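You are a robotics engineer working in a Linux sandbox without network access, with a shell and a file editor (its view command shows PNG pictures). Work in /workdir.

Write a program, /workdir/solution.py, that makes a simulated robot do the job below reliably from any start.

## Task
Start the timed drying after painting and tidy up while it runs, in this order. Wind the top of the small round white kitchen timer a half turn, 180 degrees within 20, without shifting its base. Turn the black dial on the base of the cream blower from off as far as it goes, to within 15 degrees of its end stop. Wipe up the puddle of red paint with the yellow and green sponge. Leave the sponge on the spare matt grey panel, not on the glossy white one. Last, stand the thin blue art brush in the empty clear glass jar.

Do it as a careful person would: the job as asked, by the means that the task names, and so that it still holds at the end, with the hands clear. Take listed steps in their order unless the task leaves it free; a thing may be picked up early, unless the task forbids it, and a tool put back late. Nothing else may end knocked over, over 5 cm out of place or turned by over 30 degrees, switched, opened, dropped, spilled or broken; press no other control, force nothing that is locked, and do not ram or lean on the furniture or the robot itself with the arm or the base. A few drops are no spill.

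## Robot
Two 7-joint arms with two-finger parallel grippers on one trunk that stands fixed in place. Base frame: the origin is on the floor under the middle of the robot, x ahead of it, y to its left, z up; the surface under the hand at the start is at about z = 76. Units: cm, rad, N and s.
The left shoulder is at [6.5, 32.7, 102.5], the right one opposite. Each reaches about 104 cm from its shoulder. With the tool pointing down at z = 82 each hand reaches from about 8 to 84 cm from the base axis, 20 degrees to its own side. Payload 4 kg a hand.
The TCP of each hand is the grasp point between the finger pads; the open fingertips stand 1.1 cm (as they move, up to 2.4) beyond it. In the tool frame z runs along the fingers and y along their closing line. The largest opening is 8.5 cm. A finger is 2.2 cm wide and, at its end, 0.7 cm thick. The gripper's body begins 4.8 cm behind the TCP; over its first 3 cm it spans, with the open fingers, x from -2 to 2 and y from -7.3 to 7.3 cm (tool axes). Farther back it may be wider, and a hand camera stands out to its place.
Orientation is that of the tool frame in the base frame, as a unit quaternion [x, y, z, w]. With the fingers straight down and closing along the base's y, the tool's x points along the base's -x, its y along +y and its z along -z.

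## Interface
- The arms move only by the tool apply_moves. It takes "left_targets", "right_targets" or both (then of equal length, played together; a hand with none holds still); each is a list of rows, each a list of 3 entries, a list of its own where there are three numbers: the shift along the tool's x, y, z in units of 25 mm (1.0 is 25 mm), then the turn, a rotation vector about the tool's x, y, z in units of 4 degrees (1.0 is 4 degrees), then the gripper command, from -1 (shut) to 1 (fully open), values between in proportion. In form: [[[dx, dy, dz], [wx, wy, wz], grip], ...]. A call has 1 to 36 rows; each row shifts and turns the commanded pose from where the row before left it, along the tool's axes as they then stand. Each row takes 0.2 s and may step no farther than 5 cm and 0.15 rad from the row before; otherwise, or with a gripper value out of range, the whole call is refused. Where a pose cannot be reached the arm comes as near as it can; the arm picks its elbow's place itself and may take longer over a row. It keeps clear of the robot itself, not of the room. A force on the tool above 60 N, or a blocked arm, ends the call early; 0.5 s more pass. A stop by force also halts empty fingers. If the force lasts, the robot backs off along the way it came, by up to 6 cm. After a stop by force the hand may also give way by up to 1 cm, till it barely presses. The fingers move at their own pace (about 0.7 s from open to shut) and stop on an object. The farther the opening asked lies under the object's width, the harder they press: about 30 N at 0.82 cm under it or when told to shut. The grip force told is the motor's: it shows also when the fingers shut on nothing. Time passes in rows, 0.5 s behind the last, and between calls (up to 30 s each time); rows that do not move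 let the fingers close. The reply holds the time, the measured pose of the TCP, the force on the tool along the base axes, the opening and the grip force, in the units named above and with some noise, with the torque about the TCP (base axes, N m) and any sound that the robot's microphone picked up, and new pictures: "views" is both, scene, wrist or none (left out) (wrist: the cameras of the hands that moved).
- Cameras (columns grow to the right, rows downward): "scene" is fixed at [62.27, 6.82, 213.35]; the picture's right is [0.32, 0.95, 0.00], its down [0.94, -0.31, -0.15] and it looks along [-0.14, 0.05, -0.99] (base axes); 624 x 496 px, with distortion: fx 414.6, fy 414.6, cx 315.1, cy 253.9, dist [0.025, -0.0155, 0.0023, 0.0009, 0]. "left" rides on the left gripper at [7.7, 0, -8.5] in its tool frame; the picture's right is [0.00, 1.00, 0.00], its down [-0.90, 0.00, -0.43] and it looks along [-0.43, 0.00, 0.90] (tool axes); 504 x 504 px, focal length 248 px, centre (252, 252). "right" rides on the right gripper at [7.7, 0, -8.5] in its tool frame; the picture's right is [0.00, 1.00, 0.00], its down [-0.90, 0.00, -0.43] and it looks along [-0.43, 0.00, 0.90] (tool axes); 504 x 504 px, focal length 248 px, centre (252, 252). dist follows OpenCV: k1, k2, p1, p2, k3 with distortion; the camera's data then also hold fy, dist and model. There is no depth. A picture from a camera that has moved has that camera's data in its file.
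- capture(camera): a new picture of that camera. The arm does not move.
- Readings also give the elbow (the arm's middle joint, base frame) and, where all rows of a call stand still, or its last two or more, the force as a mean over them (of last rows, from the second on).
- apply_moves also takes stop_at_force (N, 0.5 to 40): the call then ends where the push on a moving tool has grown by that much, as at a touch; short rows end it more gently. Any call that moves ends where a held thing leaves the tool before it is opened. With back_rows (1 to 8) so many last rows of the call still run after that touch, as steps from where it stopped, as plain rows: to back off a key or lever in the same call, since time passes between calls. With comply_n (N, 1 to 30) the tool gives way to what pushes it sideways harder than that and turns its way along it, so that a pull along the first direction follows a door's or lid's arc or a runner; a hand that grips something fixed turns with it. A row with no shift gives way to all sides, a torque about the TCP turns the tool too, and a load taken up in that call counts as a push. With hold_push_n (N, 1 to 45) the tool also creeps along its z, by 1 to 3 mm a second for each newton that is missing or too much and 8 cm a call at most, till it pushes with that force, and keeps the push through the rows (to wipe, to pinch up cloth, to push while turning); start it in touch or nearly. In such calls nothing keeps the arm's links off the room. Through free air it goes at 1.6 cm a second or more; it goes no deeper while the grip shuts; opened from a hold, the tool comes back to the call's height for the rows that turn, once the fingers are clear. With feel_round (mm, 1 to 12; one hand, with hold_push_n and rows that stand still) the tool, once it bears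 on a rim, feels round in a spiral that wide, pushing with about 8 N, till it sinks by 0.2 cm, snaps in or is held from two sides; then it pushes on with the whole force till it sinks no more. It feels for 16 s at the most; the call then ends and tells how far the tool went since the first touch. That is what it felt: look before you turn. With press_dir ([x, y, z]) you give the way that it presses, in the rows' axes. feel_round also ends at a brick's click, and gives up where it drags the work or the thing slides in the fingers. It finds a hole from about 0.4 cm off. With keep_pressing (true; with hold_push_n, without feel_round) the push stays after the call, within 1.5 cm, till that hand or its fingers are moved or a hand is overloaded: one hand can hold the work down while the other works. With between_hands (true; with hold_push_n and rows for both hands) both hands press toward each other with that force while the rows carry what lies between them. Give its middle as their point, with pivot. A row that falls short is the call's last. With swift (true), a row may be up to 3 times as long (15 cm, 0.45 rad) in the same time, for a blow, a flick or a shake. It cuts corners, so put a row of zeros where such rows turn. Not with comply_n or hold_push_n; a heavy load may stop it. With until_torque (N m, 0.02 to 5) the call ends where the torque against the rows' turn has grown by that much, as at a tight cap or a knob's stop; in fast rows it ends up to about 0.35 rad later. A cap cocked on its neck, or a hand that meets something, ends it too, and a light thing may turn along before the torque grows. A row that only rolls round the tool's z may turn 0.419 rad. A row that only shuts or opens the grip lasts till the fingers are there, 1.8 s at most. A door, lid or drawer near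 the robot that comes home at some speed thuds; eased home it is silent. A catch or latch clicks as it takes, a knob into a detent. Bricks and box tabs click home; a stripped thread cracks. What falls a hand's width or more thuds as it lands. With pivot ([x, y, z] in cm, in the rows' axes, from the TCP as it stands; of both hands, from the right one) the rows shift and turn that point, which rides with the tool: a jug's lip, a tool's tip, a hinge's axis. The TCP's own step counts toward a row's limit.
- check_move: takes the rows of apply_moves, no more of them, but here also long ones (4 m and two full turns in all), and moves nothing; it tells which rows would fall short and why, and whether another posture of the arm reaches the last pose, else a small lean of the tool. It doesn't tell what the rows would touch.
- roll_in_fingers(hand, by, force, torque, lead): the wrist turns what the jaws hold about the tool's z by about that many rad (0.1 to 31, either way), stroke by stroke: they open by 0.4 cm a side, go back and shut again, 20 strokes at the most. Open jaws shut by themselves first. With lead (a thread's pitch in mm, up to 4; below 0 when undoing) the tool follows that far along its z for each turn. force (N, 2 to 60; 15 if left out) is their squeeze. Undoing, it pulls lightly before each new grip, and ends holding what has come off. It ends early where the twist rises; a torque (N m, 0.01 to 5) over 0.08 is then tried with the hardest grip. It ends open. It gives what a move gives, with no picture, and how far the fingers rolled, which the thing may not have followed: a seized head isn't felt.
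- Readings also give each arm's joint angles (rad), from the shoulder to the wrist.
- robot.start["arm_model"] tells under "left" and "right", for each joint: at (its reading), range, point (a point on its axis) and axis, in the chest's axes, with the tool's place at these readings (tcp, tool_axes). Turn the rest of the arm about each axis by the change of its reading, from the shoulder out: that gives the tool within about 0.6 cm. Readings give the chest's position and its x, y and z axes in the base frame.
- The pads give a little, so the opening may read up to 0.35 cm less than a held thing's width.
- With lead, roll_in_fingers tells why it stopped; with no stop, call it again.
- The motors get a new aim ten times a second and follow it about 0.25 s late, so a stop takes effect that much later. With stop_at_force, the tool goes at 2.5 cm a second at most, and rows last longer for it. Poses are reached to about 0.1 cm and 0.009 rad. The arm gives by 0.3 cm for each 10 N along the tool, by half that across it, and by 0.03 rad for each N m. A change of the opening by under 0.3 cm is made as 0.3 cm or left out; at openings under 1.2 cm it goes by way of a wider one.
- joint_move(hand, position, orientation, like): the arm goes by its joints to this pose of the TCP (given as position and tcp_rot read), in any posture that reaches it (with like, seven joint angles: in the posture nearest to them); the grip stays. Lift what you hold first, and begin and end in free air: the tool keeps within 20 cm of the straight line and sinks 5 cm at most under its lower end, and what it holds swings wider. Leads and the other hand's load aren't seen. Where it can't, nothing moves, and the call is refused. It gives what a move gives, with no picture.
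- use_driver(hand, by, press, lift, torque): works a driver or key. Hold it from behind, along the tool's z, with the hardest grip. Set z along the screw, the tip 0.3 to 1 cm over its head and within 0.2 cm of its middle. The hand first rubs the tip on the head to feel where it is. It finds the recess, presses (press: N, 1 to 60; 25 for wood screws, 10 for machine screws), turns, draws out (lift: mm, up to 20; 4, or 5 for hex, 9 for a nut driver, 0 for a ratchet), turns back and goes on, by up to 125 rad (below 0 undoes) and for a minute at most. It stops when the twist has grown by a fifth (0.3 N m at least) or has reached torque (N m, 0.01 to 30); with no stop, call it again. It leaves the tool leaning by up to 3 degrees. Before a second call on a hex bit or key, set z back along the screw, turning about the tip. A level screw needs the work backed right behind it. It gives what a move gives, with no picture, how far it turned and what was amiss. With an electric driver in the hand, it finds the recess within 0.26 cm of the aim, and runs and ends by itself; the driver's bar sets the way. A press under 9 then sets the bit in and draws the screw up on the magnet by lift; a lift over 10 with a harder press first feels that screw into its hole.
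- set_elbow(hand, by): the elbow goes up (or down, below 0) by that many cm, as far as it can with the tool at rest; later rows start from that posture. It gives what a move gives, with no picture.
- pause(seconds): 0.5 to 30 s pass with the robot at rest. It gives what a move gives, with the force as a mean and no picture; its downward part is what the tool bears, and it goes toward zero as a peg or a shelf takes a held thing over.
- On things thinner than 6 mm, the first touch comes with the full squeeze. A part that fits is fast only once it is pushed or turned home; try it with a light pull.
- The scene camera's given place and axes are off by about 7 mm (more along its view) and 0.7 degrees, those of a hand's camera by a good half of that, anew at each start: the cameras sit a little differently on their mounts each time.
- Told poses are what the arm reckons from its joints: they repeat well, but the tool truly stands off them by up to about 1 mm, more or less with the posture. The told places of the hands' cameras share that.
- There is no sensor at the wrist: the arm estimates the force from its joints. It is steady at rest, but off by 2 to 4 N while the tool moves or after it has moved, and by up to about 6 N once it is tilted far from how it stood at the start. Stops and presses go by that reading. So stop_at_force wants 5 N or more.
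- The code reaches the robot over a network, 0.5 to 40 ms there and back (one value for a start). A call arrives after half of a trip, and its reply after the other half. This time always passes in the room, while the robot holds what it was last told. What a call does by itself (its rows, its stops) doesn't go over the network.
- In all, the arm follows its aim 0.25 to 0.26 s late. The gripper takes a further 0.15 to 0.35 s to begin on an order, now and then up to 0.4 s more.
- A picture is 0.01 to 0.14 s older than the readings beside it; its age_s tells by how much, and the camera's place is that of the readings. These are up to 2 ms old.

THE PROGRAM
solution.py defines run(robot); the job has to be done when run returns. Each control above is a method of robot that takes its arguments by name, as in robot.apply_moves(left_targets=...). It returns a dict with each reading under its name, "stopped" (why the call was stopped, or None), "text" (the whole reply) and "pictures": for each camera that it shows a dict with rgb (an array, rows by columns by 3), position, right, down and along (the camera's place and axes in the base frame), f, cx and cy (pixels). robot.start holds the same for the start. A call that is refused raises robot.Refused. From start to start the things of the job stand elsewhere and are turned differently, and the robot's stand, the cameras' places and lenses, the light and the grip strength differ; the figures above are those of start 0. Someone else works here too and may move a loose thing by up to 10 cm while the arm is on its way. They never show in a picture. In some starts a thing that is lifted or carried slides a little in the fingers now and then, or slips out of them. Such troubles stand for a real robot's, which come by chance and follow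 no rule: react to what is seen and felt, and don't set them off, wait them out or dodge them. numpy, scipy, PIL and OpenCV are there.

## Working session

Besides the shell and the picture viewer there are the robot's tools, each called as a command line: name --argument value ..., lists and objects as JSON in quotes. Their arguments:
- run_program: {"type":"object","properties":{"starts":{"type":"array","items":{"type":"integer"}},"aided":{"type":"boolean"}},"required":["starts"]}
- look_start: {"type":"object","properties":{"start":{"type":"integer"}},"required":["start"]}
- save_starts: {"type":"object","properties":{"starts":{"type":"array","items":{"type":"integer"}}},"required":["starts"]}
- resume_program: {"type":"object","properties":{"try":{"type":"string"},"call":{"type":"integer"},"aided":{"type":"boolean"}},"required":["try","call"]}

Start 0 reads:
clock: 0.0
left_position: [37.34, 26.89, 113.44]
left_tcp_rot: [-0.001, 1.0, 0.0, 0.0]
left_ft_force: [0.0, 0.0, 0.0]
left_ft_torque: [0.0, 0.0, 0.0]
left_gripper_width: 8.52
left_grasp_force: 0.1
left_joint angles: [2.063, -0.489, 1.243, 1.59, 0.464, 1.705, 2.347]
left_elbow: [15.91, 49.51, 139.89]
right_position: [36.78, -7.57, 115.09]
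right_tcp_rot: [0.0, 1.0, 0.0, 0.0]
right_ft_force: [0.0, 0.0, 0.0]
right_ft_torque: [0.0, 0.0, 0.0]
right_gripper_width: 8.52
right_grasp_force: 0.2
right_joint angles: [0.672, 0.206, -0.019, 1.29, 0.003, 1.646, 2.45]
right_elbow: [12.99, -28.09, 143.7]
chest position: [-0.01, -0.0, 102.49]
chest axes: [[1.0, -0.0002, 0.0], [0.0002, 1.0, 0.0], [0.0, 0.0, 1.0]]
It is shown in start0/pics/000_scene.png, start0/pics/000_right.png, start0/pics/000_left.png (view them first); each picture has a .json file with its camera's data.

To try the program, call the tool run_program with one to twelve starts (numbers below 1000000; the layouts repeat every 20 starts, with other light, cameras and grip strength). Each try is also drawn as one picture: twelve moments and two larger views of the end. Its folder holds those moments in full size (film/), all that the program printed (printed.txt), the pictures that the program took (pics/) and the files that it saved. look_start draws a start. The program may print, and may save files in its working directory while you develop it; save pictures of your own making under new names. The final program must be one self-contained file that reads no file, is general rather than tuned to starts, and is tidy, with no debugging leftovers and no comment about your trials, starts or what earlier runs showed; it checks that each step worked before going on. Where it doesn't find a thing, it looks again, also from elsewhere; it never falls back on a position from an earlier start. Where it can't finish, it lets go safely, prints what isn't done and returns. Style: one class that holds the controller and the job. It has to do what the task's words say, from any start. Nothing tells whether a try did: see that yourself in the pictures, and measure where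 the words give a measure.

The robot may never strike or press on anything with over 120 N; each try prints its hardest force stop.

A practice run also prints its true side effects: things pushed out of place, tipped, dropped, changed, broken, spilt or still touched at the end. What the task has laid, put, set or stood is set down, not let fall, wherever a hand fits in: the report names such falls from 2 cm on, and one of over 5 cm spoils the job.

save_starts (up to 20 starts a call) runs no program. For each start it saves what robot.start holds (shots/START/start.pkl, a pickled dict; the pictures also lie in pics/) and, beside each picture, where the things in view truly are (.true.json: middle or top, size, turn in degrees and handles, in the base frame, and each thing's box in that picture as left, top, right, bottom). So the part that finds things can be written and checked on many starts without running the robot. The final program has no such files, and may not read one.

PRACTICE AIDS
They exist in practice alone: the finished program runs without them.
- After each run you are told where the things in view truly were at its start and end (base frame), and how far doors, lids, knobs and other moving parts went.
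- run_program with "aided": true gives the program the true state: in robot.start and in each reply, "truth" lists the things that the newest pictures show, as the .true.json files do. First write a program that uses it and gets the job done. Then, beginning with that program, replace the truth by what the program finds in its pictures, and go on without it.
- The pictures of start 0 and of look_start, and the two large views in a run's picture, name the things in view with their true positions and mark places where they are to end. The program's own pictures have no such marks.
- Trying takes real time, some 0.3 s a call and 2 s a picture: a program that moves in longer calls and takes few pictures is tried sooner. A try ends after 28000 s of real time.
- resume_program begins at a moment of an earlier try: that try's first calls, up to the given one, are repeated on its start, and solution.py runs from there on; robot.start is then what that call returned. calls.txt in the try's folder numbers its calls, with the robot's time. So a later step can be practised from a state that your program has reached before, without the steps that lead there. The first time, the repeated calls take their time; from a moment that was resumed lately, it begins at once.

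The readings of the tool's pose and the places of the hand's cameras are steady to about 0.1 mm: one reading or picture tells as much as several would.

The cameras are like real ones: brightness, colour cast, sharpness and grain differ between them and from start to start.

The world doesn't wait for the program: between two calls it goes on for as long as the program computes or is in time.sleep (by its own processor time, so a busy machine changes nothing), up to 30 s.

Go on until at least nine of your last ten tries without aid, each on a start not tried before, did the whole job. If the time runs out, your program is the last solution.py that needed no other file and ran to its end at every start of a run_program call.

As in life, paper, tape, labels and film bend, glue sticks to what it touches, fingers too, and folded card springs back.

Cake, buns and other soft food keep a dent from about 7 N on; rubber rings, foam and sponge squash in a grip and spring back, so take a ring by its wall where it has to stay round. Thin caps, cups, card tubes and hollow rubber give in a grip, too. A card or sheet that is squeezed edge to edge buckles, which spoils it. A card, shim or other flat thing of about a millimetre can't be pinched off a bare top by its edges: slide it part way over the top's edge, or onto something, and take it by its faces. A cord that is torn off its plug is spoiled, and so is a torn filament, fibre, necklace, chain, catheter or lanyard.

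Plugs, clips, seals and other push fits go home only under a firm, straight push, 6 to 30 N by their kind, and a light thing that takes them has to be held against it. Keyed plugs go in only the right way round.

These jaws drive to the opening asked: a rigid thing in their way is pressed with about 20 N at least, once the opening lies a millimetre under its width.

```bash
cd /workdir && ls -laR . | head -50 && cat start0/pics/*.json; nproc; free -g; python3 -c "import cv2, numpy, scipy; print(cv2.__version__, numpy.__version__, scipy.__version__)"; pip list 2>/dev/null
```

```text
.:
total 16
drwxr-xr-x  4 agent agent 4096 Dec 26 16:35 .
drwxr-xr-x 22 root  root  4096 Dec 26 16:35 ..
drwxr-xr-x  2 agent agent 4096 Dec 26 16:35 pics
drwxr-xr-x  3 agent agent 4096 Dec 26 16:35 start0

./pics:
total 8
drwxr-xr-x 2 agent agent 4096 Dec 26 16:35 .
drwxr-xr-x 4 agent agent 4096 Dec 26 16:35 ..

./start0:
total 12
drwxr-xr-x 3 agent agent 4096 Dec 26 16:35 .
drwxr-xr-x 4 agent agent 4096 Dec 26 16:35 ..
drwxr-xr-x 2 agent agent 4096 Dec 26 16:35 pics

./start0/pics:
total 1180
drwxr-xr-x 2 agent agent   4096 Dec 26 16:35 .
drwxr-xr-x 3 agent agent   4096 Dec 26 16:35 ..
-rw-r--r-- 1 agent agent    191 Jan  1  1970 000_left.json
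-rw-r--r-- 1 agent agent 359332 Jan  1  1970 000_left.png
-rw-r--r-- 1 agent agent    194 Jan  1  1970 000_right.json
-rw-r--r-- 1 agent agent 352176 Jan  1  1970 000_right.png
-rw-r--r-- 1 agent agent    271 Jan  1  1970 000_scene.json
-rw-r--r-- 1 agent agent 474955 Jan  1  1970 000_scene.png
{"position": [29.75, 26.96, 121.94], "right": [-0.0017, 1.0, -0.001], "down": [0.903, 0.002, 0.4298], "along": [0.4298, -0.0001, -0.903], "f": 248.2, "cx": 252.0, "cy": 252.0, "age_s": 0.022}{"position": [29.21, -7.54, 123.47], "right": [-0.0007, 1.0, -0.0002], "down": [0.9031, 0.0007, 0.4295], "along": [0.4295, 0.0001, -0.9031], "f": 248.2, "cx": 252.0, "cy": 252.0, "age_s": 0.026}{"position": [62.27, 6.82, 213.35], "right": [0.3159, 0.9488, 0.0], "down": [0.9382, -0.3124, -0.1492], "along": [-0.1415, 0.0471, -0.9888], "f": 414.6, "cx": 315.1, "cy": 253.9, "fy": 414.6, "dist": [0.025, -0.0155, 0.0023, 0.0009, 0], "model": "radial", "age_s": 0.042}2
               total        used        free      shared  buff/cache   available
Mem:               3           0           3           0           0           3
Swap:              0           0           0
4.12.0 2.3.5 1.16.1
```

View /workdir/start0/pics/000_scene.png

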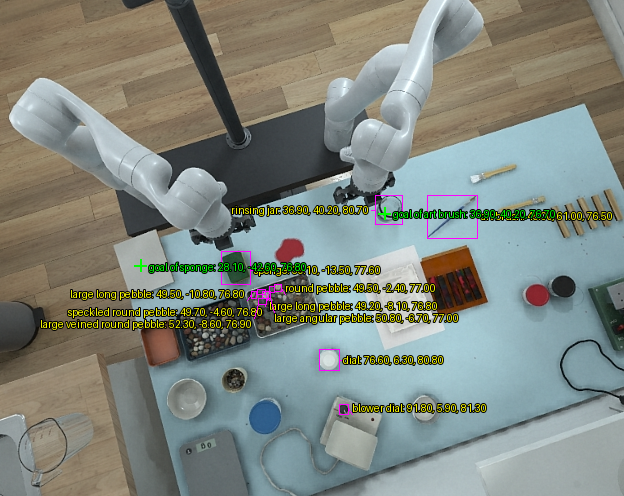

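View /workdir/start0/pics/000_right.png

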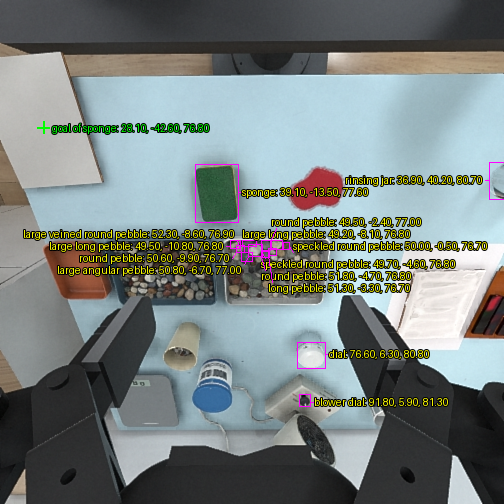

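View /workdir/start0/pics/000_left.png

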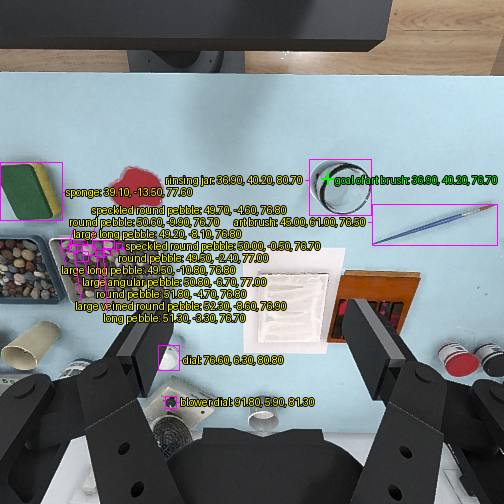

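save_starts --starts '[0,1,2,3,4,5,6,7,8,9,10,11,12,13,14,15,16,17,18,19]'

```text
shots/0: start.pkl, pics/000_scene.true.json, pics/000_right.true.json, pics/000_left.true.json
shots/1: start.pkl, pics/000_scene.true.json, pics/000_right.true.json, pics/000_left.true.json
shots/2: start.pkl, pics/000_scene.true.json, pics/000_right.true.json, pics/000_left.true.json
shots/3: start.pkl, pics/000_scene.true.json, pics/000_right.true.json, pics/000_left.true.json
shots/4: start.pkl, pics/000_scene.true.json, pics/000_right.true.json, pics/000_left.true.json
shots/5: start.pkl, pics/000_scene.true.json, pics/000_right.true.json, pics/000_left.true.json
shots/6: start.pkl, pics/000_scene.true.json, pics/000_right.true.json, pics/000_left.true.json
shots/7: start.pkl, pics/000_scene.true.json, pics/000_right.true.json, pics/000_left.true.json
shots/8: start.pkl, pics/000_scene.true.json, pics/000_right.true.json, pics/000_left.true.json
shots/9: start.pkl, pics/000_scene.true.json, pics/000_right.true.json, pics/000_left.true.json
shots/10: start.pkl, pics/000_scene.true.json, pics/000_right.true.json, pics/000_left.true.json
shots/11: start.pkl, pics/000_scene.true.json, pics/000_right.true.json, pics/000_left.true.json
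shots/12: start.pkl, pics/000_scene.true.json, pics/000_right.true.json, pics/000_left.true.json
shots/13: start.pkl, pics/000_scene.true.json, pics/000_right.true.json, pics/000_left.true.json
shots/14: start.pkl, pics/000_scene.true.json, pics/000_right.true.json, pics/000_left.true.json
shots/15: start.pkl, pics/000_scene.true.json, pics/000_right.true.json, pics/000_left.true.json
shots/16: start.pkl, pics/000_scene.true.json, pics/000_right.true.json, pics/000_left.true.json
shots/17: start.pkl, pics/000_scene.true.json, pics/000_right.true.json, pics/000_left.true.json
shots/18: start.pkl, pics/000_scene.true.json, pics/000_right.true.json, pics/000_left.true.json
shots/19: start.pkl, pics/000_scene.true.json, pics/000_right.true.json, pics/000_left.true.json
```

```bash
cd /workdir && ls -R shots/0 && cat shots/0/pics/000_scene.true.json && python3 -c "
import pickle
s=pickle.load(open('shots/0/start.pkl','rb'))
for k,v in s.items():
    if k=='pictures':
        for c,p in v.items(): print(c,{a:(b.shape if a=='rgb' else b) for a,b in p.items()})
    else: print(k,repr(v))
"
```

```text
shots/0:
pics
start.pkl

shots/0/pics:
000_left.json
000_left.png
000_left.true.json
000_right.json
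000_right.png
000_right.true.json
000_scene.json
000_scene.png
000_scene.true.json
{"time_s": 0.0, "things": [{"name": "dial", "centre": [76.6, 6.3, 80.8], "moves": "turns", "axis": [0.0, 0.0, -1.0], "pivot": [76.6, 6.3, 79.9], "now": 0.0, "shut_open": [0.0, 355.0], "box": [319, 349, 339, 370]}, {"name": "blower dial", "centre": [91.8, 5.9, 81.3], "handles": [[91.8, 5.9, 81.6]], "moves": "turns", "axis": [0.0, 0.0, -1.0], "pivot": [91.8, 5.9, 80.0], "now": -0.0, "shut_open": [0.0, 100.0], "box": [339, 404, 348, 414]}, {"name": "sponge", "centre": [39.1, -13.5, 77.6], "corners": [[43.8, -16.2, 76.3], [43.4, -10.2, 76.3], [34.4, -10.8, 77.7], [34.8, -16.8, 76.3]], "top_z": 79.2, "box": [221, 251, 250, 284]}, {"name": "bare panel", "top": [28.1, -42.6, 76.8], "size": [14.0, 18.0], "yaw": -88.0}, {"name": "art brush", "centre": [45.0, 61.0, 76.5], "size": [22.5, 0.9, 1.0], "yaw": 112.0, "tilt": 0, "foot_top_z": [76.0, 77.0], "box": [427, 195, 477, 238]}, {"name": "rinsing jar", "centre": [36.9, 40.2, 80.7], "size": [7.6, 7.5, 9.5], "yaw": -108.0, "tilt": 0, "foot_top_z": [76.0, 85.5], "box": [375, 195, 402, 224]}, {"name": "large long pebble", "centre": [49.2, -8.1, 76.8], "size": [2.9, 1.3, 0.8], "yaw": 97.0, "tilt": 0, "foot_top_z": [76.4, 77.2], "box": [257, 289, 265, 294]}, {"name": "large long pebble", "centre": [49.5, -10.8, 76.8], "size": [2.6, 1.2, 0.9], "yaw": -49.0, "tilt": 0, "foot_top_z": [76.4, 77.3], "box": [251, 291, 256, 298]}, {"name": "speckled round pebble", "centre": [49.7, -4.6, 76.8], "size": [2.1, 1.8, 0.9], "yaw": -159.0, "tilt": 0, "foot_top_z": [76.4, 77.3], "box": [269, 286, 274, 292]}, {"name": "round pebble", "centre": [49.5, -2.4, 77.0], "size": [2.1, 1.9, 1.1], "yaw": 125.0, "tilt": 0, "foot_top_z": [76.4, 77.5], "box": [274, 284, 281, 291]}, {"name":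 "large angular pebble", "centre": [50.8, -6.7, 77.0], "size": [2.8, 2.4, 1.2], "yaw": 99.0, "tilt": 0, "foot_top_z": [76.4, 77.6], "box": [262, 291, 270, 298]}, {"name": "round pebble", "centre": [50.6, -9.9, 76.7], "size": [1.8, 1.4, 0.7], "yaw": -37.0, "tilt": 0, "foot_top_z": [76.4, 77.1]}, {"name": "speckled round pebble", "centre": [50.0, -0.5, 76.7], "size": [1.5, 1.0, 0.7], "yaw": 147.0, "tilt": 0, "foot_top_z": [76.4, 77.1]}, {"name": "round pebble", "centre": [51.8, -4.7, 76.8], "size": [1.7, 1.4, 0.8], "yaw": -108.0, "tilt": 0, "foot_top_z": [76.4, 77.2]}, {"name": "large veined round pebble", "centre": [52.3, -8.6, 76.9], "size": [2.6, 1.9, 1.0], "yaw": 54.0, "tilt": 0, "foot_top_z": [76.4, 77.4], "box": [258, 298, 266, 304]}, {"name": "long pebble", "centre": [51.3, -3.3, 76.7], "size": [1.8, 0.9, 0.6], "yaw": -131.0, "tilt": 0, "foot_top_z": [76.4, 77.0]}]}stopped None
text 'clock: 0.0\nleft_position: [37.34, 26.89, 113.44]\nleft_tcp_rot: [-0.001, 1.0, 0.0, 0.0]\nleft_ft_force: [0.0, 0.0, 0.0]\nleft_ft_torque: [0.0, 0.0, 0.0]\nleft_gripper_width: 8.52\nleft_grasp_force: 0.1\nleft_joint angles: [2.063, -0.489, 1.243, 1.59, 0.464, 1.705, 2.347]\nleft_elbow: [15.91, 49.51, 139.89]\nright_position: [36.78, -7.57, 115.09]\nright_tcp_rot: [0.0, 1.0, 0.0, 0.0]\nright_ft_force: [0.0, 0.0, 0.0]\nright_ft_torque: [0.0, 0.0, 0.0]\nright_gripper_width: 8.52\nright_grasp_force: 0.2\nright_joint angles: [0.672, 0.206, -0.019, 1.29, 0.003, 1.646, 2.45]\nright_elbow: [12.99, -28.09, 143.7]\nchest position: [-0.01, -0.0, 102.49]\nchest axes: [[1.0, -0.0002, 0.0], [0.0002, 1.0, 0.0], [0.0, 0.0, 1.0]]'
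clock 0.0
left_position [37.34, 26.89, 113.44]
left_tcp_rot [-0.001, 1.0, 0.0, 0.0]
left_ft_force [0.0, 0.0, 0.0]
left_ft_torque [0.0, 0.0, 0.0]
left_gripper_width 8.52
left_grasp_force 0.1
left_joint angles [2.063, -0.489, 1.243, 1.59, 0.464, 1.705, 2.347]
left_elbow [15.91, 49.51, 139.89]
right_position [36.78, -7.57, 115.09]
right_tcp_rot [0.0, 1.0, 0.0, 0.0]
right_ft_force [0.0, 0.0, 0.0]
right_ft_torque [0.0, 0.0, 0.0]
right_gripper_width 8.52
right_grasp_force 0.2
right_joint angles [0.672, 0.206, -0.019, 1.29, 0.003, 1.646, 2.45]
right_elbow [12.99, -28.09, 143.7]
chest position [-0.01, -0.0, 102.49]
chest axes [[1.0, -0.0002, 0.0], [0.0002, 1.0, 0.0], [0.0, 0.0, 1.0]]
scene {'position': array([ 62.27,   6.82, 213.35]), 'right': array([0.3159, 0.9488, 0.    ]), 'down': array([ 0.9382, -0.3124, -0.1492]), 'along': array([-0.1415,  0.0471, -0.9888]), 'f': 414.6, 'cx': 315.1, 'cy': 253.9, 'fy': 414.6, 'dist': array([ 0.025 , -0.0155,  0.0023,  0.0009,  0.    ]), 'model': 'radial', 'age_s': 0.042, 'rgb': (496, 624, 3)}
right {'position': array([ 29.21,  -7.54, 123.47]), 'right': array([-7.e-04,  1.e+00, -2.e-04]), 'down': array([9.031e-01, 7.000e-04, 4.295e-01]), 'along': array([ 4.295e-01,  1.000e-04, -9.031e-01]), 'f': 248.2, 'cx': 252.0, 'cy': 252.0, 'age_s': 0.026, 'rgb': (504, 504, 3)}
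left {'position': array([ 29.75,  26.96, 121.94]), 'right': array([-0.0017,  1.    , -0.001 ]), 'down': array([0.903 , 0.002 , 0.4298]), 'along': array([ 4.298e-01, -1.000e-04, -9.030e-01]), 'f': 248.2, 'cx': 252.0, 'cy': 252.0, 'age_s': 0.022, 'rgb': (504, 504, 3)}
arm_model {'left': {'at': [2.06246, -0.48887, 1.2425, 1.59034, 0.46496, 1.70466, 2.34764], 'range': [[-3.05433, 3.05433], [-2.19911, 2.19911], [-3.05433, 3.05433], [0.03491, 2.53073], [-3.05433, 3.05433], [-2.04204, 2.04204], [-3.05433, 3.05433]], 'point': [[6.0, 33.0, -12.84], [6.47, 32.75, 0.0], [11.7, 41.16, 18.57], [15.93, 49.49, 37.43], [30.0, 34.41, 40.51], [37.36, 26.92, 41.93], [37.35, 26.9, 25.18]], 'axis': [[0.0, 0.0, -1.0], [0.8816, -0.4721, 0.0], [0.2217, 0.414, 0.8828], [0.6787, 0.5845, -0.4446], [0.6956, -0.7058, 0.1341], [0.7122, 0.702, -0.0003], [0.0003, -0.0007, -1.0]], 'slides': [False, False, False, False, False, False, False], 'tcp': [37.35, 26.89, 10.98], 'tool_axes': [[-1.0, -0.0013, -0.0003], [-0.0013, 1.0, -0.0007], [0.0003, -0.0007, -1.0]]}, 'right': {'at': [0.67213, 0.20577, -0.01955, 1.29032, 0.00384, 1.64532, 2.45114], 'range': [[-3.05433, 3.05433], [-2.19911, 2.19911], [-3.05433, 3.05433], [0.03491, 2.53073], [-3.05433, 3.05433], [-2.04204, 2.04204], [-3.05433, 3.05433]], 'point': [[6.0, -33.0, -12.84], [6.33, -33.42, 0.0], [10.09, -31.24, 20.59], [13.05, -28.08, 41.19], [28.66, -14.34, 42.75], [36.79, -7.6, 43.54], [36.78, -7.58, 26.8]], 'axis': [[0.0, 0.0, 1.0], [-0.6226, 0.7825, 0.0], [-0.1599, -0.1272, -0.9789], [-0.6375, 0.7705, 0.004], [-0.7685, -0.6354, -0.0747], [-0.6372, 0.7707, 0.0002], [0.0, -0.0003, 1.0]], 'slides': [False, False, False, False, False, False, False], 'tcp': [36.78, -7.57, 12.59], 'tool_axes': [[-1.0, -0.0004, 0.0], [-0.0004, 1.0, 0.0003], [0.0, 0.0003,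 -1.0]]}}
```

```bash
cd /workdir && mkdir -p tmp && cat > tmp/summ.py <<'E'
import json,pickle,glob,sys
for s in range(20):
    st=pickle.load(open(f'shots/{s}/start.pkl','rb'))
    th={}
    for c in ['scene','left','right']:
        for t in json.load(open(f'shots/{s}/pics/000_{c}.true.json'))['things']:
            if 'pebble' in t['name']: continue
            th.setdefault(t['name'],t)
    print('==',s,st['left_position'],st['right_position'],st['chest position'],st['pictures']['scene']['position'], st['pictures']['scene']['rgb'].shape, st['pictures']['left']['rgb'].shape,st['pictures']['left']['f'])
    for n,t in th.items():
        print('   ',n,{k:v for k,v in t.items() if k not in('name','box','moves','axis','handles')})
E
python3 tmp/summ.py
python3 - <<'E'
import cv2,numpy as np
for k in range(5):
    ims=[cv2.imread(f'/workdir/shots/{s}/pics/000_scene.png') for s in range(4*k,4*k+4)]
    ims=[cv2.resize(i,(936,744),interpolation=cv2.INTER_CUBIC) for i in ims]
    cv2.imwrite(f'/workdir/tmp/m{k}.png',np.vstack([np.hstack(ims[:2]),np.hstack(ims[2:])]))
E
```

```text
== 0 [37.34, 26.89, 113.44] [36.78, -7.57, 115.09] [-0.01, -0.0, 102.49] [ 62.27   6.82 213.35] (496, 624, 3) (504, 504, 3) 248.2
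    dial {'centre': [76.6, 6.3, 80.8], 'pivot': [76.6, 6.3, 79.9], 'now': 0.0, 'shut_open': [0.0, 355.0]}
    blower dial {'centre': [91.8, 5.9, 81.3], 'pivot': [91.8, 5.9, 80.0], 'now': -0.0, 'shut_open': [0.0, 100.0]}
    sponge {'centre': [39.1, -13.5, 77.6], 'corners': [[43.8, -16.2, 76.3], [43.4, -10.2, 76.3], [34.4, -10.8, 77.7], [34.8, -16.8, 76.3]], 'top_z': 79.2}
    bare panel {'top': [28.1, -42.6, 76.8], 'size': [14.0, 18.0], 'yaw': -88.0}
    art brush {'centre': [45.0, 61.0, 76.5], 'size': [22.5, 0.9, 1.0], 'yaw': 112.0, 'tilt': 0, 'foot_top_z': [76.0, 77.0]}
    rinsing jar {'centre': [36.9, 40.2, 80.7], 'size': [7.6, 7.5, 9.5], 'yaw': -108.0, 'tilt': 0, 'foot_top_z': [76.0, 85.5]}
== 1 [43.76, 32.21, 111.7] [45.52, -6.65, 113.23] [0.01, -0.0, 102.47] [ 34.15  -7.96 203.34] (496, 624, 3) (504, 504, 3) 248.2
    dial {'centre': [72.1, 17.5, 80.8], 'pivot': [72.1, 17.5, 79.9], 'now': 0.0, 'shut_open': [0.0, 355.0]}
    blower dial {'centre': [91.8, 10.9, 81.3], 'pivot': [91.8, 10.9, 80.0], 'now': -0.0, 'shut_open': [0.0, 100.0]}
    sponge {'centre': [36.5, -5.8, 77.6], 'corners': [[41.9, -6.1, 76.3], [38.9, -1.0, 76.3], [31.1, -5.5, 77.7], [34.1, -10.7, 76.3]], 'top_z': 79.2}
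    bare panel {'top': [32.2, -34.1, 76.8], 'size': [14.0, 18.0], 'yaw': -138.0}
    art brush {'centre': [30.8, 50.6, 76.5], 'size': [22.5, 0.9, 1.0], 'yaw': -91.0, 'tilt': 0, 'foot_top_z': [76.0, 77.0]}
    rinsing jar {'centre': [40.5, 36.3, 80.7], 'size': [7.6, 7.5, 9.5], 'yaw': 165.0, 'tilt': 0, 'foot_top_z': [76.0, 85.5]}
== 2 [41.2, 20.36, 112.35] [44.07, -12.97, 108.22] [-0.02, -0.02, 102.48] [ 51.99   4.29 206.72] (496, 624, 3) (504, 504, 3) 248.2
    dial {'centre': [70.5, -8.1, 80.8], 'pivot': [70.5, -8.1, 79.9], 'now': 0.0, 'shut_open': [0.0, 355.0]}
    blower dial {'centre': [91.8, 5.9, 81.3], 'pivot': [91.8, 5.9, 80.0], 'now': -0.0, 'shut_open': [0.0, 100.0]}
    sponge {'centre': [33.1, -8.4, 77.6], 'corners': [[37.1, -12.0, 76.3], [34.9, -3.3, 78.9], [29.1, -4.8, 76.3], [31.3, -13.5, 76.3]], 'top_z': 79.2}
    bare panel {'top': [30.2, -33.2, 76.8], 'size': [14.0, 18.0], 'yaw': -160.0}
    art brush {'centre': [40.6, 63.9, 76.5], 'size': [22.5, 0.9, 1.0], 'yaw': -33.0, 'tilt': 0, 'foot_top_z': [76.0, 77.0]}
    rinsing jar {'centre': [44.6, 18.2, 80.7], 'size': [7.6, 7.5, 9.5], 'yaw': 107.0, 'tilt': 0, 'foot_top_z': [76.0, 85.5]}
== 3 [45.35, 29.95, 107.35] [44.83, -60.43, 104.64] [-0.0, -0.01, 102.48] [  8.24 -13.24 194.24] (496, 624, 3) (504, 504, 3) 248.2
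    dial {'centre': [71.0, -6.0, 80.8], 'pivot': [71.0, -6.0, 79.9], 'now': 0.0, 'shut_open': [0.0, 355.0]}
    blower dial {'centre': [91.8, 5.9, 81.3], 'pivot': [91.8, 5.9, 80.0], 'now': -0.0, 'shut_open': [0.0, 100.0]}
    sponge {'centre': [25.2, 10.1, 77.6], 'corners': [[30.3, 12.0, 78.9], [25.4, 15.5, 76.3], [20.1, 8.2, 76.3], [25.0, 4.7, 76.3]], 'top_z': 79.2}
    bare panel {'top': [33.1, -26.5, 76.8], 'size': [14.0, 18.0], 'yaw': 82.0}
    art brush {'centre': [33.0, 36.1, 76.5], 'size': [22.5, 0.9, 1.0], 'yaw': -22.0, 'tilt': 0, 'foot_top_z': [76.0, 77.0]}
    rinsing jar {'centre': [41.4, 22.8, 80.7], 'size': [7.6, 7.5, 9.5], 'yaw': -12.0, 'tilt': 0, 'foot_top_z': [76.0, 85.5]}
    measuring jug {'centre': [73.0, -68.0, 98.2], 'size': [17.3, 12.0, 14.5], 'yaw': -30.0, 'tilt': 0, 'foot_top_z': [91.0, 105.5]}
    sorting dish {'centre': [55.0, -43.5, 77.4], 'size': [10.0, 13.0, 2.8], 'yaw': -90.0, 'tilt': 0, 'foot_top_z': [76.0, 78.8]}
    paper sheet {'centre': [65.0, 35.0, 76.0], 'corners': [[79.9, 24.5, 76.1], [79.9, 45.5, 76.0], [50.2, 45.5, 76.0], [50.2, 24.5, 76.1]], 'top_z': 76.1, 'own_corners': [[50.2, 45.5, 76.0], [50.2, 24.5, 76.1], [79.9, 24.5, 76.1], [79.9, 45.5, 76.0]], 'lies_open': 1.0}
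    glued panel {'centre': [65.7, 35.7, 76.4], 'size': [15.5, 19.1, 0.8], 'yaw': -88.0, 'tilt': 0, 'foot_top_z': [76.0, 76.8]}
== 4 [42.87, 16.62, 114.39] [42.72, -17.0, 106.81] [-0.0, -0.0, 102.49] [ 74.17   8.41 200.3 ] (496, 624, 3) (504, 504, 3) 248.2
    dial {'centre': [69.1, -12.0, 80.8], 'pivot': [69.1, -12.0, 79.9], 'now': 0.0, 'shut_open': [0.0, 355.0]}
    blower dial {'centre': [91.8, 0.9, 81.3], 'pivot': [91.8, 0.9, 80.0], 'now': -0.0, 'shut_open': [0.0, 100.0]}
    sponge {'centre': [36.5, -15.5, 77.6], 'corners': [[41.2, -18.1, 76.3], [40.7, -12.2, 76.3], [31.8, -12.8, 77.7], [32.3, -18.8, 76.3]], 'top_z': 79.2}
    bare panel {'top': [36.2, -37.8, 76.8], 'size': [14.0, 18.0], 'yaw': 169.0}
    art brush {'centre': [29.1, 43.1, 76.5], 'size': [22.5, 0.9, 1.0], 'yaw': 165.0, 'tilt': 0, 'foot_top_z': [76.0, 77.0]}
    rinsing jar {'centre': [38.1, 13.7, 80.7], 'size': [7.6, 7.5, 9.5], 'yaw': 90.0, 'tilt': 0, 'foot_top_z': [76.0, 85.5]}
== 5 [40.71, 21.34, 109.06] [43.56, -14.53, 109.23] [0.0, -0.01, 102.49] [ 18.04   6.77 203.98] (496, 624, 3) (504, 504, 3) 248.2
    dial {'centre': [75.7, -7.4, 80.8], 'pivot': [75.7, -7.4, 79.9], 'now': 0.0, 'shut_open': [0.0, 355.0]}
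    blower dial {'centre': [91.8, 5.9, 81.3], 'pivot': [91.8, 5.9, 80.0], 'now': -0.0, 'shut_open': [0.0, 100.0]}
    sponge {'centre': [36.9, -10.2, 77.6], 'corners': [[41.8, -12.4, 76.3], [37.0, -4.8, 76.3], [32.0, -8.0, 76.3], [36.8, -15.6, 78.9]], 'top_z': 79.2}
    bare panel {'top': [35.1, -42.8, 76.8], 'size': [14.0, 18.0], 'yaw': -8.0}
    art brush {'centre': [43.2, 60.0, 76.5], 'size': [22.5, 0.9, 1.0], 'yaw': 77.0, 'tilt': 0, 'foot_top_z': [76.0, 77.0]}
    rinsing jar {'centre': [31.1, 23.0, 80.7], 'size': [7.6, 7.5, 9.5], 'yaw': 34.0, 'tilt': 0, 'foot_top_z': [76.0, 85.5]}
== 6 [37.05, 27.29, 117.54] [37.1, -6.53, 116.27] [0.0, 0.01, 102.49] [ 73.57  13.98 232.56] (496, 624, 3) (504, 504, 3) 248.2
    dial {'centre': [71.2, 15.5, 80.8], 'pivot': [71.2, 15.5, 79.9], 'now': 0.0, 'shut_open': [0.0, 355.0]}
    blower dial {'centre': [91.8, 5.9, 81.3], 'pivot': [91.8, 5.9, 80.0], 'now': -0.0, 'shut_open': [0.0, 100.0]}
    sponge {'centre': [25.0, 1.2, 77.6], 'corners': [[28.7, -2.7, 76.3], [27.2, 6.1, 77.7], [21.3, 5.1, 76.3], [22.8, -3.7, 76.3]], 'top_z': 79.2}
    bare panel {'top': [33.5, -29.5, 76.8], 'size': [14.0, 18.0], 'yaw': -70.0}
    art brush {'centre': [34.0, 46.2, 76.5], 'size': [22.5, 0.9, 1.0], 'yaw': 148.0, 'tilt': 0, 'foot_top_z': [76.0, 77.0]}
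    rinsing jar {'centre': [41.3, 20.2, 80.7], 'size': [7.6, 7.5, 9.5], 'yaw': -160.0, 'tilt': 0, 'foot_top_z': [76.0, 85.5]}
== 7 [39.46, 23.67, 113.42] [37.36, -4.68, 112.36] [-0.01, 0.0, 102.5] [ 65.38  -2.3  200.48] (496, 624, 3) (504, 504, 3) 248.2
    dial {'centre': [68.7, 21.9, 80.8], 'pivot': [68.7, 21.9, 79.9], 'now': 0.0, 'shut_open': [0.0, 355.0]}
    blower dial {'centre': [91.8, 10.9, 81.3], 'pivot': [91.8, 10.9, 80.0], 'now': -0.0, 'shut_open': [0.0, 100.0]}
    sponge {'centre': [38.6, -2.5, 77.6], 'corners': [[43.9, -1.5, 76.3], [35.6, 2.0, 76.3], [33.3, -3.5, 76.3], [41.6, -7.0, 77.7]], 'top_z': 79.2}
    bare panel {'top': [30.6, -27.5, 76.8], 'size': [14.0, 18.0], 'yaw': -134.0}
    art brush {'centre': [40.2, 57.0, 76.5], 'size': [22.5, 0.9, 1.0], 'yaw': 133.0, 'tilt': 0, 'foot_top_z': [76.0, 77.0]}
    rinsing jar {'centre': [25.5, 8.7, 80.7], 'size': [7.6, 7.5, 9.5], 'yaw': 67.0, 'tilt': 0, 'foot_top_z': [76.0, 85.5]}
== 8 [41.75, 19.32, 114.78] [35.56, -12.32, 115.49] [0.02, -0.0, 102.47] [ 60.27 -27.76 192.9 ] (496, 624, 3) (504, 504, 3) 248.2
    dial {'centre': [57.5, 15.0, 80.8], 'pivot': [57.5, 15.0, 79.9], 'now': 0.0, 'shut_open': [0.0, 355.0]}
    blower dial {'centre': [91.8, 0.9, 81.3], 'pivot': [91.8, 0.9, 80.0], 'now': -0.0, 'shut_open': [0.0, 100.0]}
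    sponge {'centre': [38.8, -12.1, 77.6], 'corners': [[42.7, -8.4, 76.3], [36.9, -7.1, 77.7], [34.9, -15.8, 78.9], [40.7, -17.1, 77.7]], 'top_z': 79.2}
    bare panel {'top': [34.8, -39.3, 76.8], 'size': [14.0, 18.0], 'yaw': -16.0}
    art brush {'centre': [41.2, 31.9, 76.5], 'size': [22.5, 0.9, 1.0], 'yaw': -102.0, 'tilt': 0, 'foot_top_z': [76.0, 77.0]}
    rinsing jar {'centre': [43.0, 15.0, 80.7], 'size': [7.6, 7.5, 9.5], 'yaw': -172.0, 'tilt': 0, 'foot_top_z': [76.0, 85.5]}
    kitchen timer {'centre': [57.5, 15.0, 77.7], 'size': [6.2, 6.2, 3.4], 'yaw': 131.0, 'tilt': 0, 'foot_top_z': [76.0, 79.4]}
== 9 [40.53, 21.85, 108.52] [45.97, -58.81, 104.66] [0.02, 0.03, 102.48] [ 71.95  -4.59 208.22] (496, 624, 3) (504, 504, 3) 248.2
    dial {'centre': [70.0, -7.0, 80.8], 'pivot': [70.0, -7.0, 79.9], 'now': 0.0, 'shut_open': [0.0, 355.0]}
    blower dial {'centre': [91.8, 10.9, 81.3], 'pivot': [91.8, 10.9, 80.0], 'now': -0.0, 'shut_open': [0.0, 100.0]}
    sponge {'centre': [26.4, -0.3, 77.6], 'corners': [[30.6, -3.7, 77.7], [28.0, 4.8, 76.3], [22.2, 3.1, 77.7], [24.8, -5.5, 78.9]], 'top_z': 79.2}
    bare panel {'top': [36.7, -33.2, 76.8], 'size': [14.0, 18.0], 'yaw': -170.0}
    art brush {'centre': [41.5, 59.0, 76.5], 'size': [22.5, 0.9, 1.0], 'yaw': 144.0, 'tilt': 0, 'foot_top_z': [76.0, 77.0]}
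    rinsing jar {'centre': [39.2, 22.0, 80.7], 'size': [7.6, 7.5, 9.5], 'yaw': -42.0, 'tilt': 0, 'foot_top_z': [76.0, 85.5]}
    measuring jug {'centre': [73.0, -63.0, 98.2], 'size': [17.3, 12.0, 14.5], 'yaw': -30.0, 'tilt': 0, 'foot_top_z': [91.0, 105.5]}
    sorting dish {'centre': [55.0, -38.5, 77.4], 'size': [10.0, 13.0, 2.8], 'yaw': -90.0, 'tilt': 0, 'foot_top_z': [76.0, 78.8]}
== 10 [40.73, 21.33, 116.9] [35.21, -13.24, 115.85] [0.01, -0.01, 102.48] [ 74.89 -22.12 197.72] (496, 624, 3) (504, 504, 3) 248.2
    dial {'centre': [57.0, 10.3, 80.8], 'pivot': [57.0, 10.3, 79.9], 'now': 0.0, 'shut_open': [0.0, 355.0]}
    blower dial {'centre': [96.8, 0.9, 81.3], 'pivot': [96.8, 0.9, 80.0], 'now': -0.0, 'shut_open': [0.0, 100.0]}
    sponge {'centre': [45.5, -23.9, 77.6], 'corners': [[50.5, -25.8, 77.7], [49.2, -20.0, 76.3], [40.4, -22.0, 76.3], [41.8, -27.8, 76.3]], 'top_z': 79.2}
    bare panel {'top': [33.9, -46.1, 76.8], 'size': [14.0, 18.0], 'yaw': 98.0}
    art brush {'centre': [35.3, 19.5, 76.5], 'size': [22.5, 0.9, 1.0], 'yaw': -147.0, 'tilt': 0, 'foot_top_z': [76.0, 77.0]}
    rinsing jar {'centre': [42.1, 38.4, 80.7], 'size': [7.6, 7.5, 9.5], 'yaw': -149.0, 'tilt': 0, 'foot_top_z': [76.0, 85.5]}
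    kitchen timer {'centre': [57.0, 10.3, 77.7], 'size': [6.2, 6.2, 3.4], 'yaw': 159.0, 'tilt': 0, 'foot_top_z': [76.0, 79.4]}
== 11 [42.99, 33.29, 111.02] [37.5, -3.17, 111.31] [-0.01, -0.01, 102.49] [ 71.04   7.52 204.66] (496, 624, 3) (504, 504, 3) 248.2
    dial {'centre': [60.2, 23.2, 80.8], 'pivot': [60.2, 23.2, 79.9], 'now': 0.0, 'shut_open': [0.0, 355.0]}
    blower dial {'centre': [91.8, 10.9, 81.3], 'pivot': [91.8, 10.9, 80.0], 'now': -0.0, 'shut_open': [0.0, 100.0]}
    sponge {'centre': [31.9, -5.6, 77.6], 'corners': [[35.1, -9.9, 76.3], [34.6, -1.0, 76.3], [28.7, -1.3, 76.3], [29.2, -10.2, 77.7]], 'top_z': 79.2}
    bare panel {'top': [31.4, -34.4, 76.8], 'size': [14.0, 18.0], 'yaw': -166.0}
    art brush {'centre': [42.5, 62.0, 76.5], 'size': [22.5, 0.9, 1.0], 'yaw': 142.0, 'tilt': 0, 'foot_top_z': [76.0, 77.0]}
    rinsing jar {'centre': [24.0, 35.6, 80.7], 'size': [7.6, 7.5, 9.5], 'yaw': 175.0, 'tilt': 0, 'foot_top_z': [76.0, 85.5]}
== 12 [42.44, 17.73, 109.94] [43.47, -14.94, 112.86] [-0.01, 0.0, 102.47] [ 11.43  -5.43 193.87] (496, 624, 3) (504, 504, 3) 248.2
    dial {'centre': [71.5, -3.5, 80.8], 'pivot': [71.5, -3.5, 79.9], 'now': 0.0, 'shut_open': [0.0, 355.0]}
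    blower dial {'centre': [91.8, 5.9, 81.3], 'pivot': [91.8, 5.9, 80.0], 'now': -0.0, 'shut_open': [0.0, 100.0]}
    sponge {'centre': [25.4, 0.8, 77.6], 'corners': [[30.7, 1.9, 77.7], [22.4, 5.3, 78.9], [20.1, -0.3, 77.7], [28.4, -3.7, 76.3]], 'top_z': 79.2}
    bare panel {'top': [34.6, -36.9, 76.8], 'size': [14.0, 18.0], 'yaw': -89.0}
    art brush {'centre': [32.3, 44.0, 76.5], 'size': [22.5, 0.9, 1.0], 'yaw': -109.0, 'tilt': 0, 'foot_top_z': [76.0, 77.0]}
    rinsing jar {'centre': [46.2, 16.0, 80.7], 'size': [7.6, 7.5, 9.5], 'yaw': 65.0, 'tilt': 0, 'foot_top_z': [76.0, 85.5]}
== 13 [37.54, 26.66, 115.97] [35.93, -11.28, 115.32] [0.02, 0.01, 102.48] [ 75.16  25.   203.26] (496, 624, 3) (504, 504, 3) 248.2
    dial {'centre': [79.5, 5.4, 80.8], 'pivot': [79.5, 5.4, 79.9], 'now': 0.0, 'shut_open': [0.0, 355.0]}
    blower dial {'centre': [91.8, 5.9, 81.3], 'pivot': [91.8, 5.9, 80.0], 'now': -0.0, 'shut_open': [0.0, 100.0]}
    sponge {'centre': [31.3, -11.6, 77.6], 'corners': [[36.1, -14.0, 76.3], [35.4, -8.1, 76.3], [26.5, -9.2, 77.7], [27.2, -15.1, 76.3]], 'top_z': 79.2}
    bare panel {'top': [35.6, -31.8, 76.8], 'size': [14.0, 18.0], 'yaw': -161.0}
    art brush {'centre': [45.8, 64.7, 76.5], 'size': [22.5, 0.9, 1.0], 'yaw': 67.0, 'tilt': 0, 'foot_top_z': [76.0, 77.0]}
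    rinsing jar {'centre': [34.9, 17.3, 80.7], 'size': [7.6, 7.5, 9.5], 'yaw': -174.0, 'tilt': 0, 'foot_top_z': [76.0, 85.5]}
== 14 [41.32, 20.13, 114.04] [36.23, -10.07, 115.76] [-0.01, -0.01, 102.48] [ 70.66  32.35 201.54] (496, 624, 3) (504, 504, 3) 248.2
    dial {'centre': [75.0, -1.2, 80.8], 'pivot': [75.0, -1.2, 79.9], 'now': 0.0, 'shut_open': [0.0, 355.0]}
    blower dial {'centre': [91.8, 5.9, 81.3], 'pivot': [91.8, 5.9, 80.0], 'now': -0.0, 'shut_open': [0.0, 100.0]}
    sponge {'centre': [39.6, -13.1, 77.6], 'corners': [[44.6, -15.1, 77.7], [39.5, -7.7, 76.3], [34.6, -11.1, 77.7], [39.7, -18.5, 78.9]], 'top_z': 79.2}
    bare panel {'top': [33.9, -40.0, 76.8], 'size': [14.0, 18.0], 'yaw': 54.0}
    art brush {'centre': [28.3, 51.8, 76.5], 'size': [22.5, 0.9, 1.0], 'yaw': -84.0, 'tilt': 0, 'foot_top_z': [76.0, 77.0]}
    rinsing jar {'centre': [44.3, 20.2, 80.7], 'size': [7.6, 7.5, 9.5], 'yaw': -164.0, 'tilt': 0, 'foot_top_z': [76.0, 85.5]}
== 15 [39.91, 22.81, 116.57] [36.09, -10.58, 116.64] [0.01, -0.0, 102.47] [ 48.28  14.07 198.88] (496, 624, 3) (504, 504, 3) 248.2
    dial {'centre': [77.1, 3.5, 80.8], 'pivot': [77.1, 3.5, 79.9], 'now': 0.0, 'shut_open': [0.0, 355.0]}
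    blower dial {'centre': [91.8, 5.9, 81.3], 'pivot': [91.8, 5.9, 80.0], 'now': -0.0, 'shut_open': [0.0, 100.0]}
    sponge {'centre': [25.8, -11.6, 77.6], 'corners': [[28.7, -16.1, 77.7], [28.9, -7.2, 78.9], [22.9, -7.1, 76.3], [22.7, -16.0, 76.3]], 'top_z': 79.2}
    bare panel {'top': [32.9, -37.4, 76.8], 'size': [14.0, 18.0], 'yaw': -97.0}
    art brush {'centre': [37.9, 42.7, 76.5], 'size': [22.5, 0.9, 1.0], 'yaw': 86.0, 'tilt': 0, 'foot_top_z': [76.0, 77.0]}
    rinsing jar {'centre': [27.0, 12.5, 80.7], 'size': [7.6, 7.5, 9.5], 'yaw': -149.0, 'tilt': 0, 'foot_top_z': [76.0, 85.5]}
== 16 [40.74, 21.28, 112.79] [44.08, -61.46, 104.58] [0.0, -0.0, 102.49] [  7.27 -19.82 197.87] (496, 624, 3) (504, 504, 3) 248.2
    dial {'centre': [74.2, -8.1, 80.8], 'pivot': [74.2, -8.1, 79.9], 'now': 0.0, 'shut_open': [0.0, 355.0]}
    blower dial {'centre': [91.8, 5.9, 81.3], 'pivot': [91.8, 5.9, 80.0], 'now': -0.0, 'shut_open': [0.0, 100.0]}
    sponge {'centre': [24.2, 5.8, 77.6], 'corners': [[28.4, 9.2, 76.3], [22.7, 11.0, 76.3], [20.0, 2.5, 77.7], [25.7, 0.6, 76.3]], 'top_z': 79.2}
    bare panel {'top': [33.9, -31.0, 76.8], 'size': [14.0, 18.0], 'yaw': 144.0}
    art brush {'centre': [44.8, 25.3, 76.5], 'size': [22.5, 0.9, 1.0], 'yaw': -104.0, 'tilt': 0, 'foot_top_z': [76.0, 77.0]}
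    rinsing jar {'centre': [28.0, 35.7, 80.7], 'size': [7.6, 7.5, 9.5], 'yaw': -172.0, 'tilt': 0, 'foot_top_z': [76.0, 85.5]}
    measuring jug {'centre': [73.0, -68.0, 98.2], 'size': [17.3, 12.0, 14.5], 'yaw': -30.0, 'tilt': 0, 'foot_top_z': [91.0, 105.5]}
    sorting dish {'centre': [55.0, -43.5, 77.4], 'size': [10.0, 13.0, 2.8], 'yaw': -90.0, 'tilt': 0, 'foot_top_z': [76.0, 78.8]}
== 17 [47.99, 34.97, 107.49] [37.56, -2.28, 113.98] [0.0, -0.0, 102.49] [ 61.55 -45.07 232.42] (496, 624, 3) (504, 504, 3) 248.2
    dial {'centre': [63.1, 19.5, 80.8], 'pivot': [63.1, 19.5, 79.9], 'now': 0.0, 'shut_open': [0.0, 355.0]}
    blower dial {'centre': [91.8, 10.9, 81.3], 'pivot': [91.8, 10.9, 80.0], 'now': -0.0, 'shut_open': [0.0, 100.0]}
    sponge {'centre': [27.6, -4.5, 77.6], 'corners': [[32.9, -5.2, 76.3], [30.3, 0.1, 77.7], [22.3, -3.8, 78.9], [24.9, -9.1, 77.7]], 'top_z': 79.2}
    bare panel {'top': [35.3, -36.0, 76.8], 'size': [14.0, 18.0], 'yaw': 153.0}
    art brush {'centre': [26.0, 57.1, 76.5], 'size': [22.5, 0.9, 1.0], 'yaw': -102.0, 'tilt': 0, 'foot_top_z': [76.0, 77.0]}
    rinsing jar {'centre': [33.5, 38.5, 80.7], 'size': [7.6, 7.5, 9.5], 'yaw': -17.0, 'tilt': 0, 'foot_top_z': [76.0, 85.5]}
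    paper sheet {'centre': [65.0, 40.0, 76.0], 'corners': [[79.8, 29.5, 76.1], [79.9, 50.5, 76.0], [50.2, 50.5, 76.0], [50.2, 29.5, 76.1]], 'top_z': 76.1, 'own_corners': [[50.2, 50.5, 76.0], [50.2, 29.5, 76.1], [79.8, 29.5, 76.1], [79.9, 50.5, 76.0]], 'lies_open': 1.0}
    glued panel {'centre': [65.7, 40.7, 76.4], 'size': [15.5, 19.1, 0.8], 'yaw': -88.0, 'tilt': 0, 'foot_top_z': [76.0, 76.8]}
    kitchen timer {'centre': [63.1, 19.5, 77.7], 'size': [6.2, 6.2, 3.4], 'yaw': -144.0, 'tilt': 0, 'foot_top_z': [76.0, 79.4]}
== 18 [40.36, 21.98, 111.28] [45.39, -59.63, 104.66] [0.0, 0.0, 102.48] [ 13.08  -6.37 197.25] (496, 624, 3) (504, 504, 3) 248.2
    dial {'centre': [70.9, -7.5, 80.8], 'pivot': [70.9, -7.5, 79.9], 'now': 0.0, 'shut_open': [0.0, 355.0]}
    blower dial {'centre': [91.8, 10.9, 81.3], 'pivot': [91.8, 10.9, 80.0], 'now': -0.0, 'shut_open': [0.0, 100.0]}
    sponge {'centre': [32.7, -7.4, 77.6], 'corners': [[38.0, -8.4, 76.3], [31.6, -2.1, 77.7], [27.4, -6.4, 76.3], [33.8, -12.7, 76.3]], 'top_z': 79.2}
    bare panel {'top': [33.6, -30.9, 76.8], 'size': [14.0, 18.0], 'yaw': -111.0}
    art brush {'centre': [37.5, 46.1, 76.5], 'size': [22.5, 0.9, 1.0], 'yaw': 175.0, 'tilt': 0, 'foot_top_z': [76.0, 77.0]}
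    rinsing jar {'centre': [33.3, 32.5, 80.7], 'size': [7.6, 7.5, 9.5], 'yaw': 55.0, 'tilt': 0, 'foot_top_z': [76.0, 85.5]}
    measuring jug {'centre': [73.0, -63.0, 98.2], 'size': [17.3, 12.0, 14.5], 'yaw': -30.0, 'tilt': 0, 'foot_top_z': [91.0, 105.5]}
    sorting dish {'centre': [55.0, -38.5, 77.4], 'size': [10.0, 13.0, 2.8], 'yaw': -90.0, 'tilt': 0, 'foot_top_z': [76.0, 78.8]}
== 19 [45.65, 29.55, 110.62] [37.47, -3.01, 110.04] [0.0, 0.0, 102.48] [ 12.54  26.86 229.44] (496, 624, 3) (504, 504, 3) 248.2
    dial {'centre': [56.4, 17.1, 80.8], 'pivot': [56.4, 17.1, 79.9], 'now': 0.0, 'shut_open': [0.0, 355.0]}
    blower dial {'centre': [91.8, 5.9, 81.3], 'pivot': [91.8, 5.9, 80.0], 'now': -0.0, 'shut_open': [0.0, 100.0]}
    sponge {'centre': [27.6, -7.1, 77.6], 'corners': [[32.5, -9.4, 77.7], [27.8, -1.7, 78.9], [22.7, -4.9, 77.7], [27.4, -12.5, 76.3]], 'top_z': 79.2}
    bare panel {'top': [37.6, -24.8, 76.8], 'size': [14.0, 18.0], 'yaw': 178.0}
    art brush {'centre': [35.1, 55.1, 76.5], 'size': [22.5, 0.9, 1.0], 'yaw': -131.0, 'tilt': 0, 'foot_top_z': [76.0, 77.0]}
    rinsing jar {'centre': [29.1, 34.4, 80.7], 'size': [7.6, 7.5, 9.5], 'yaw': -27.0, 'tilt': 0, 'foot_top_z': [76.0, 85.5]}
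```

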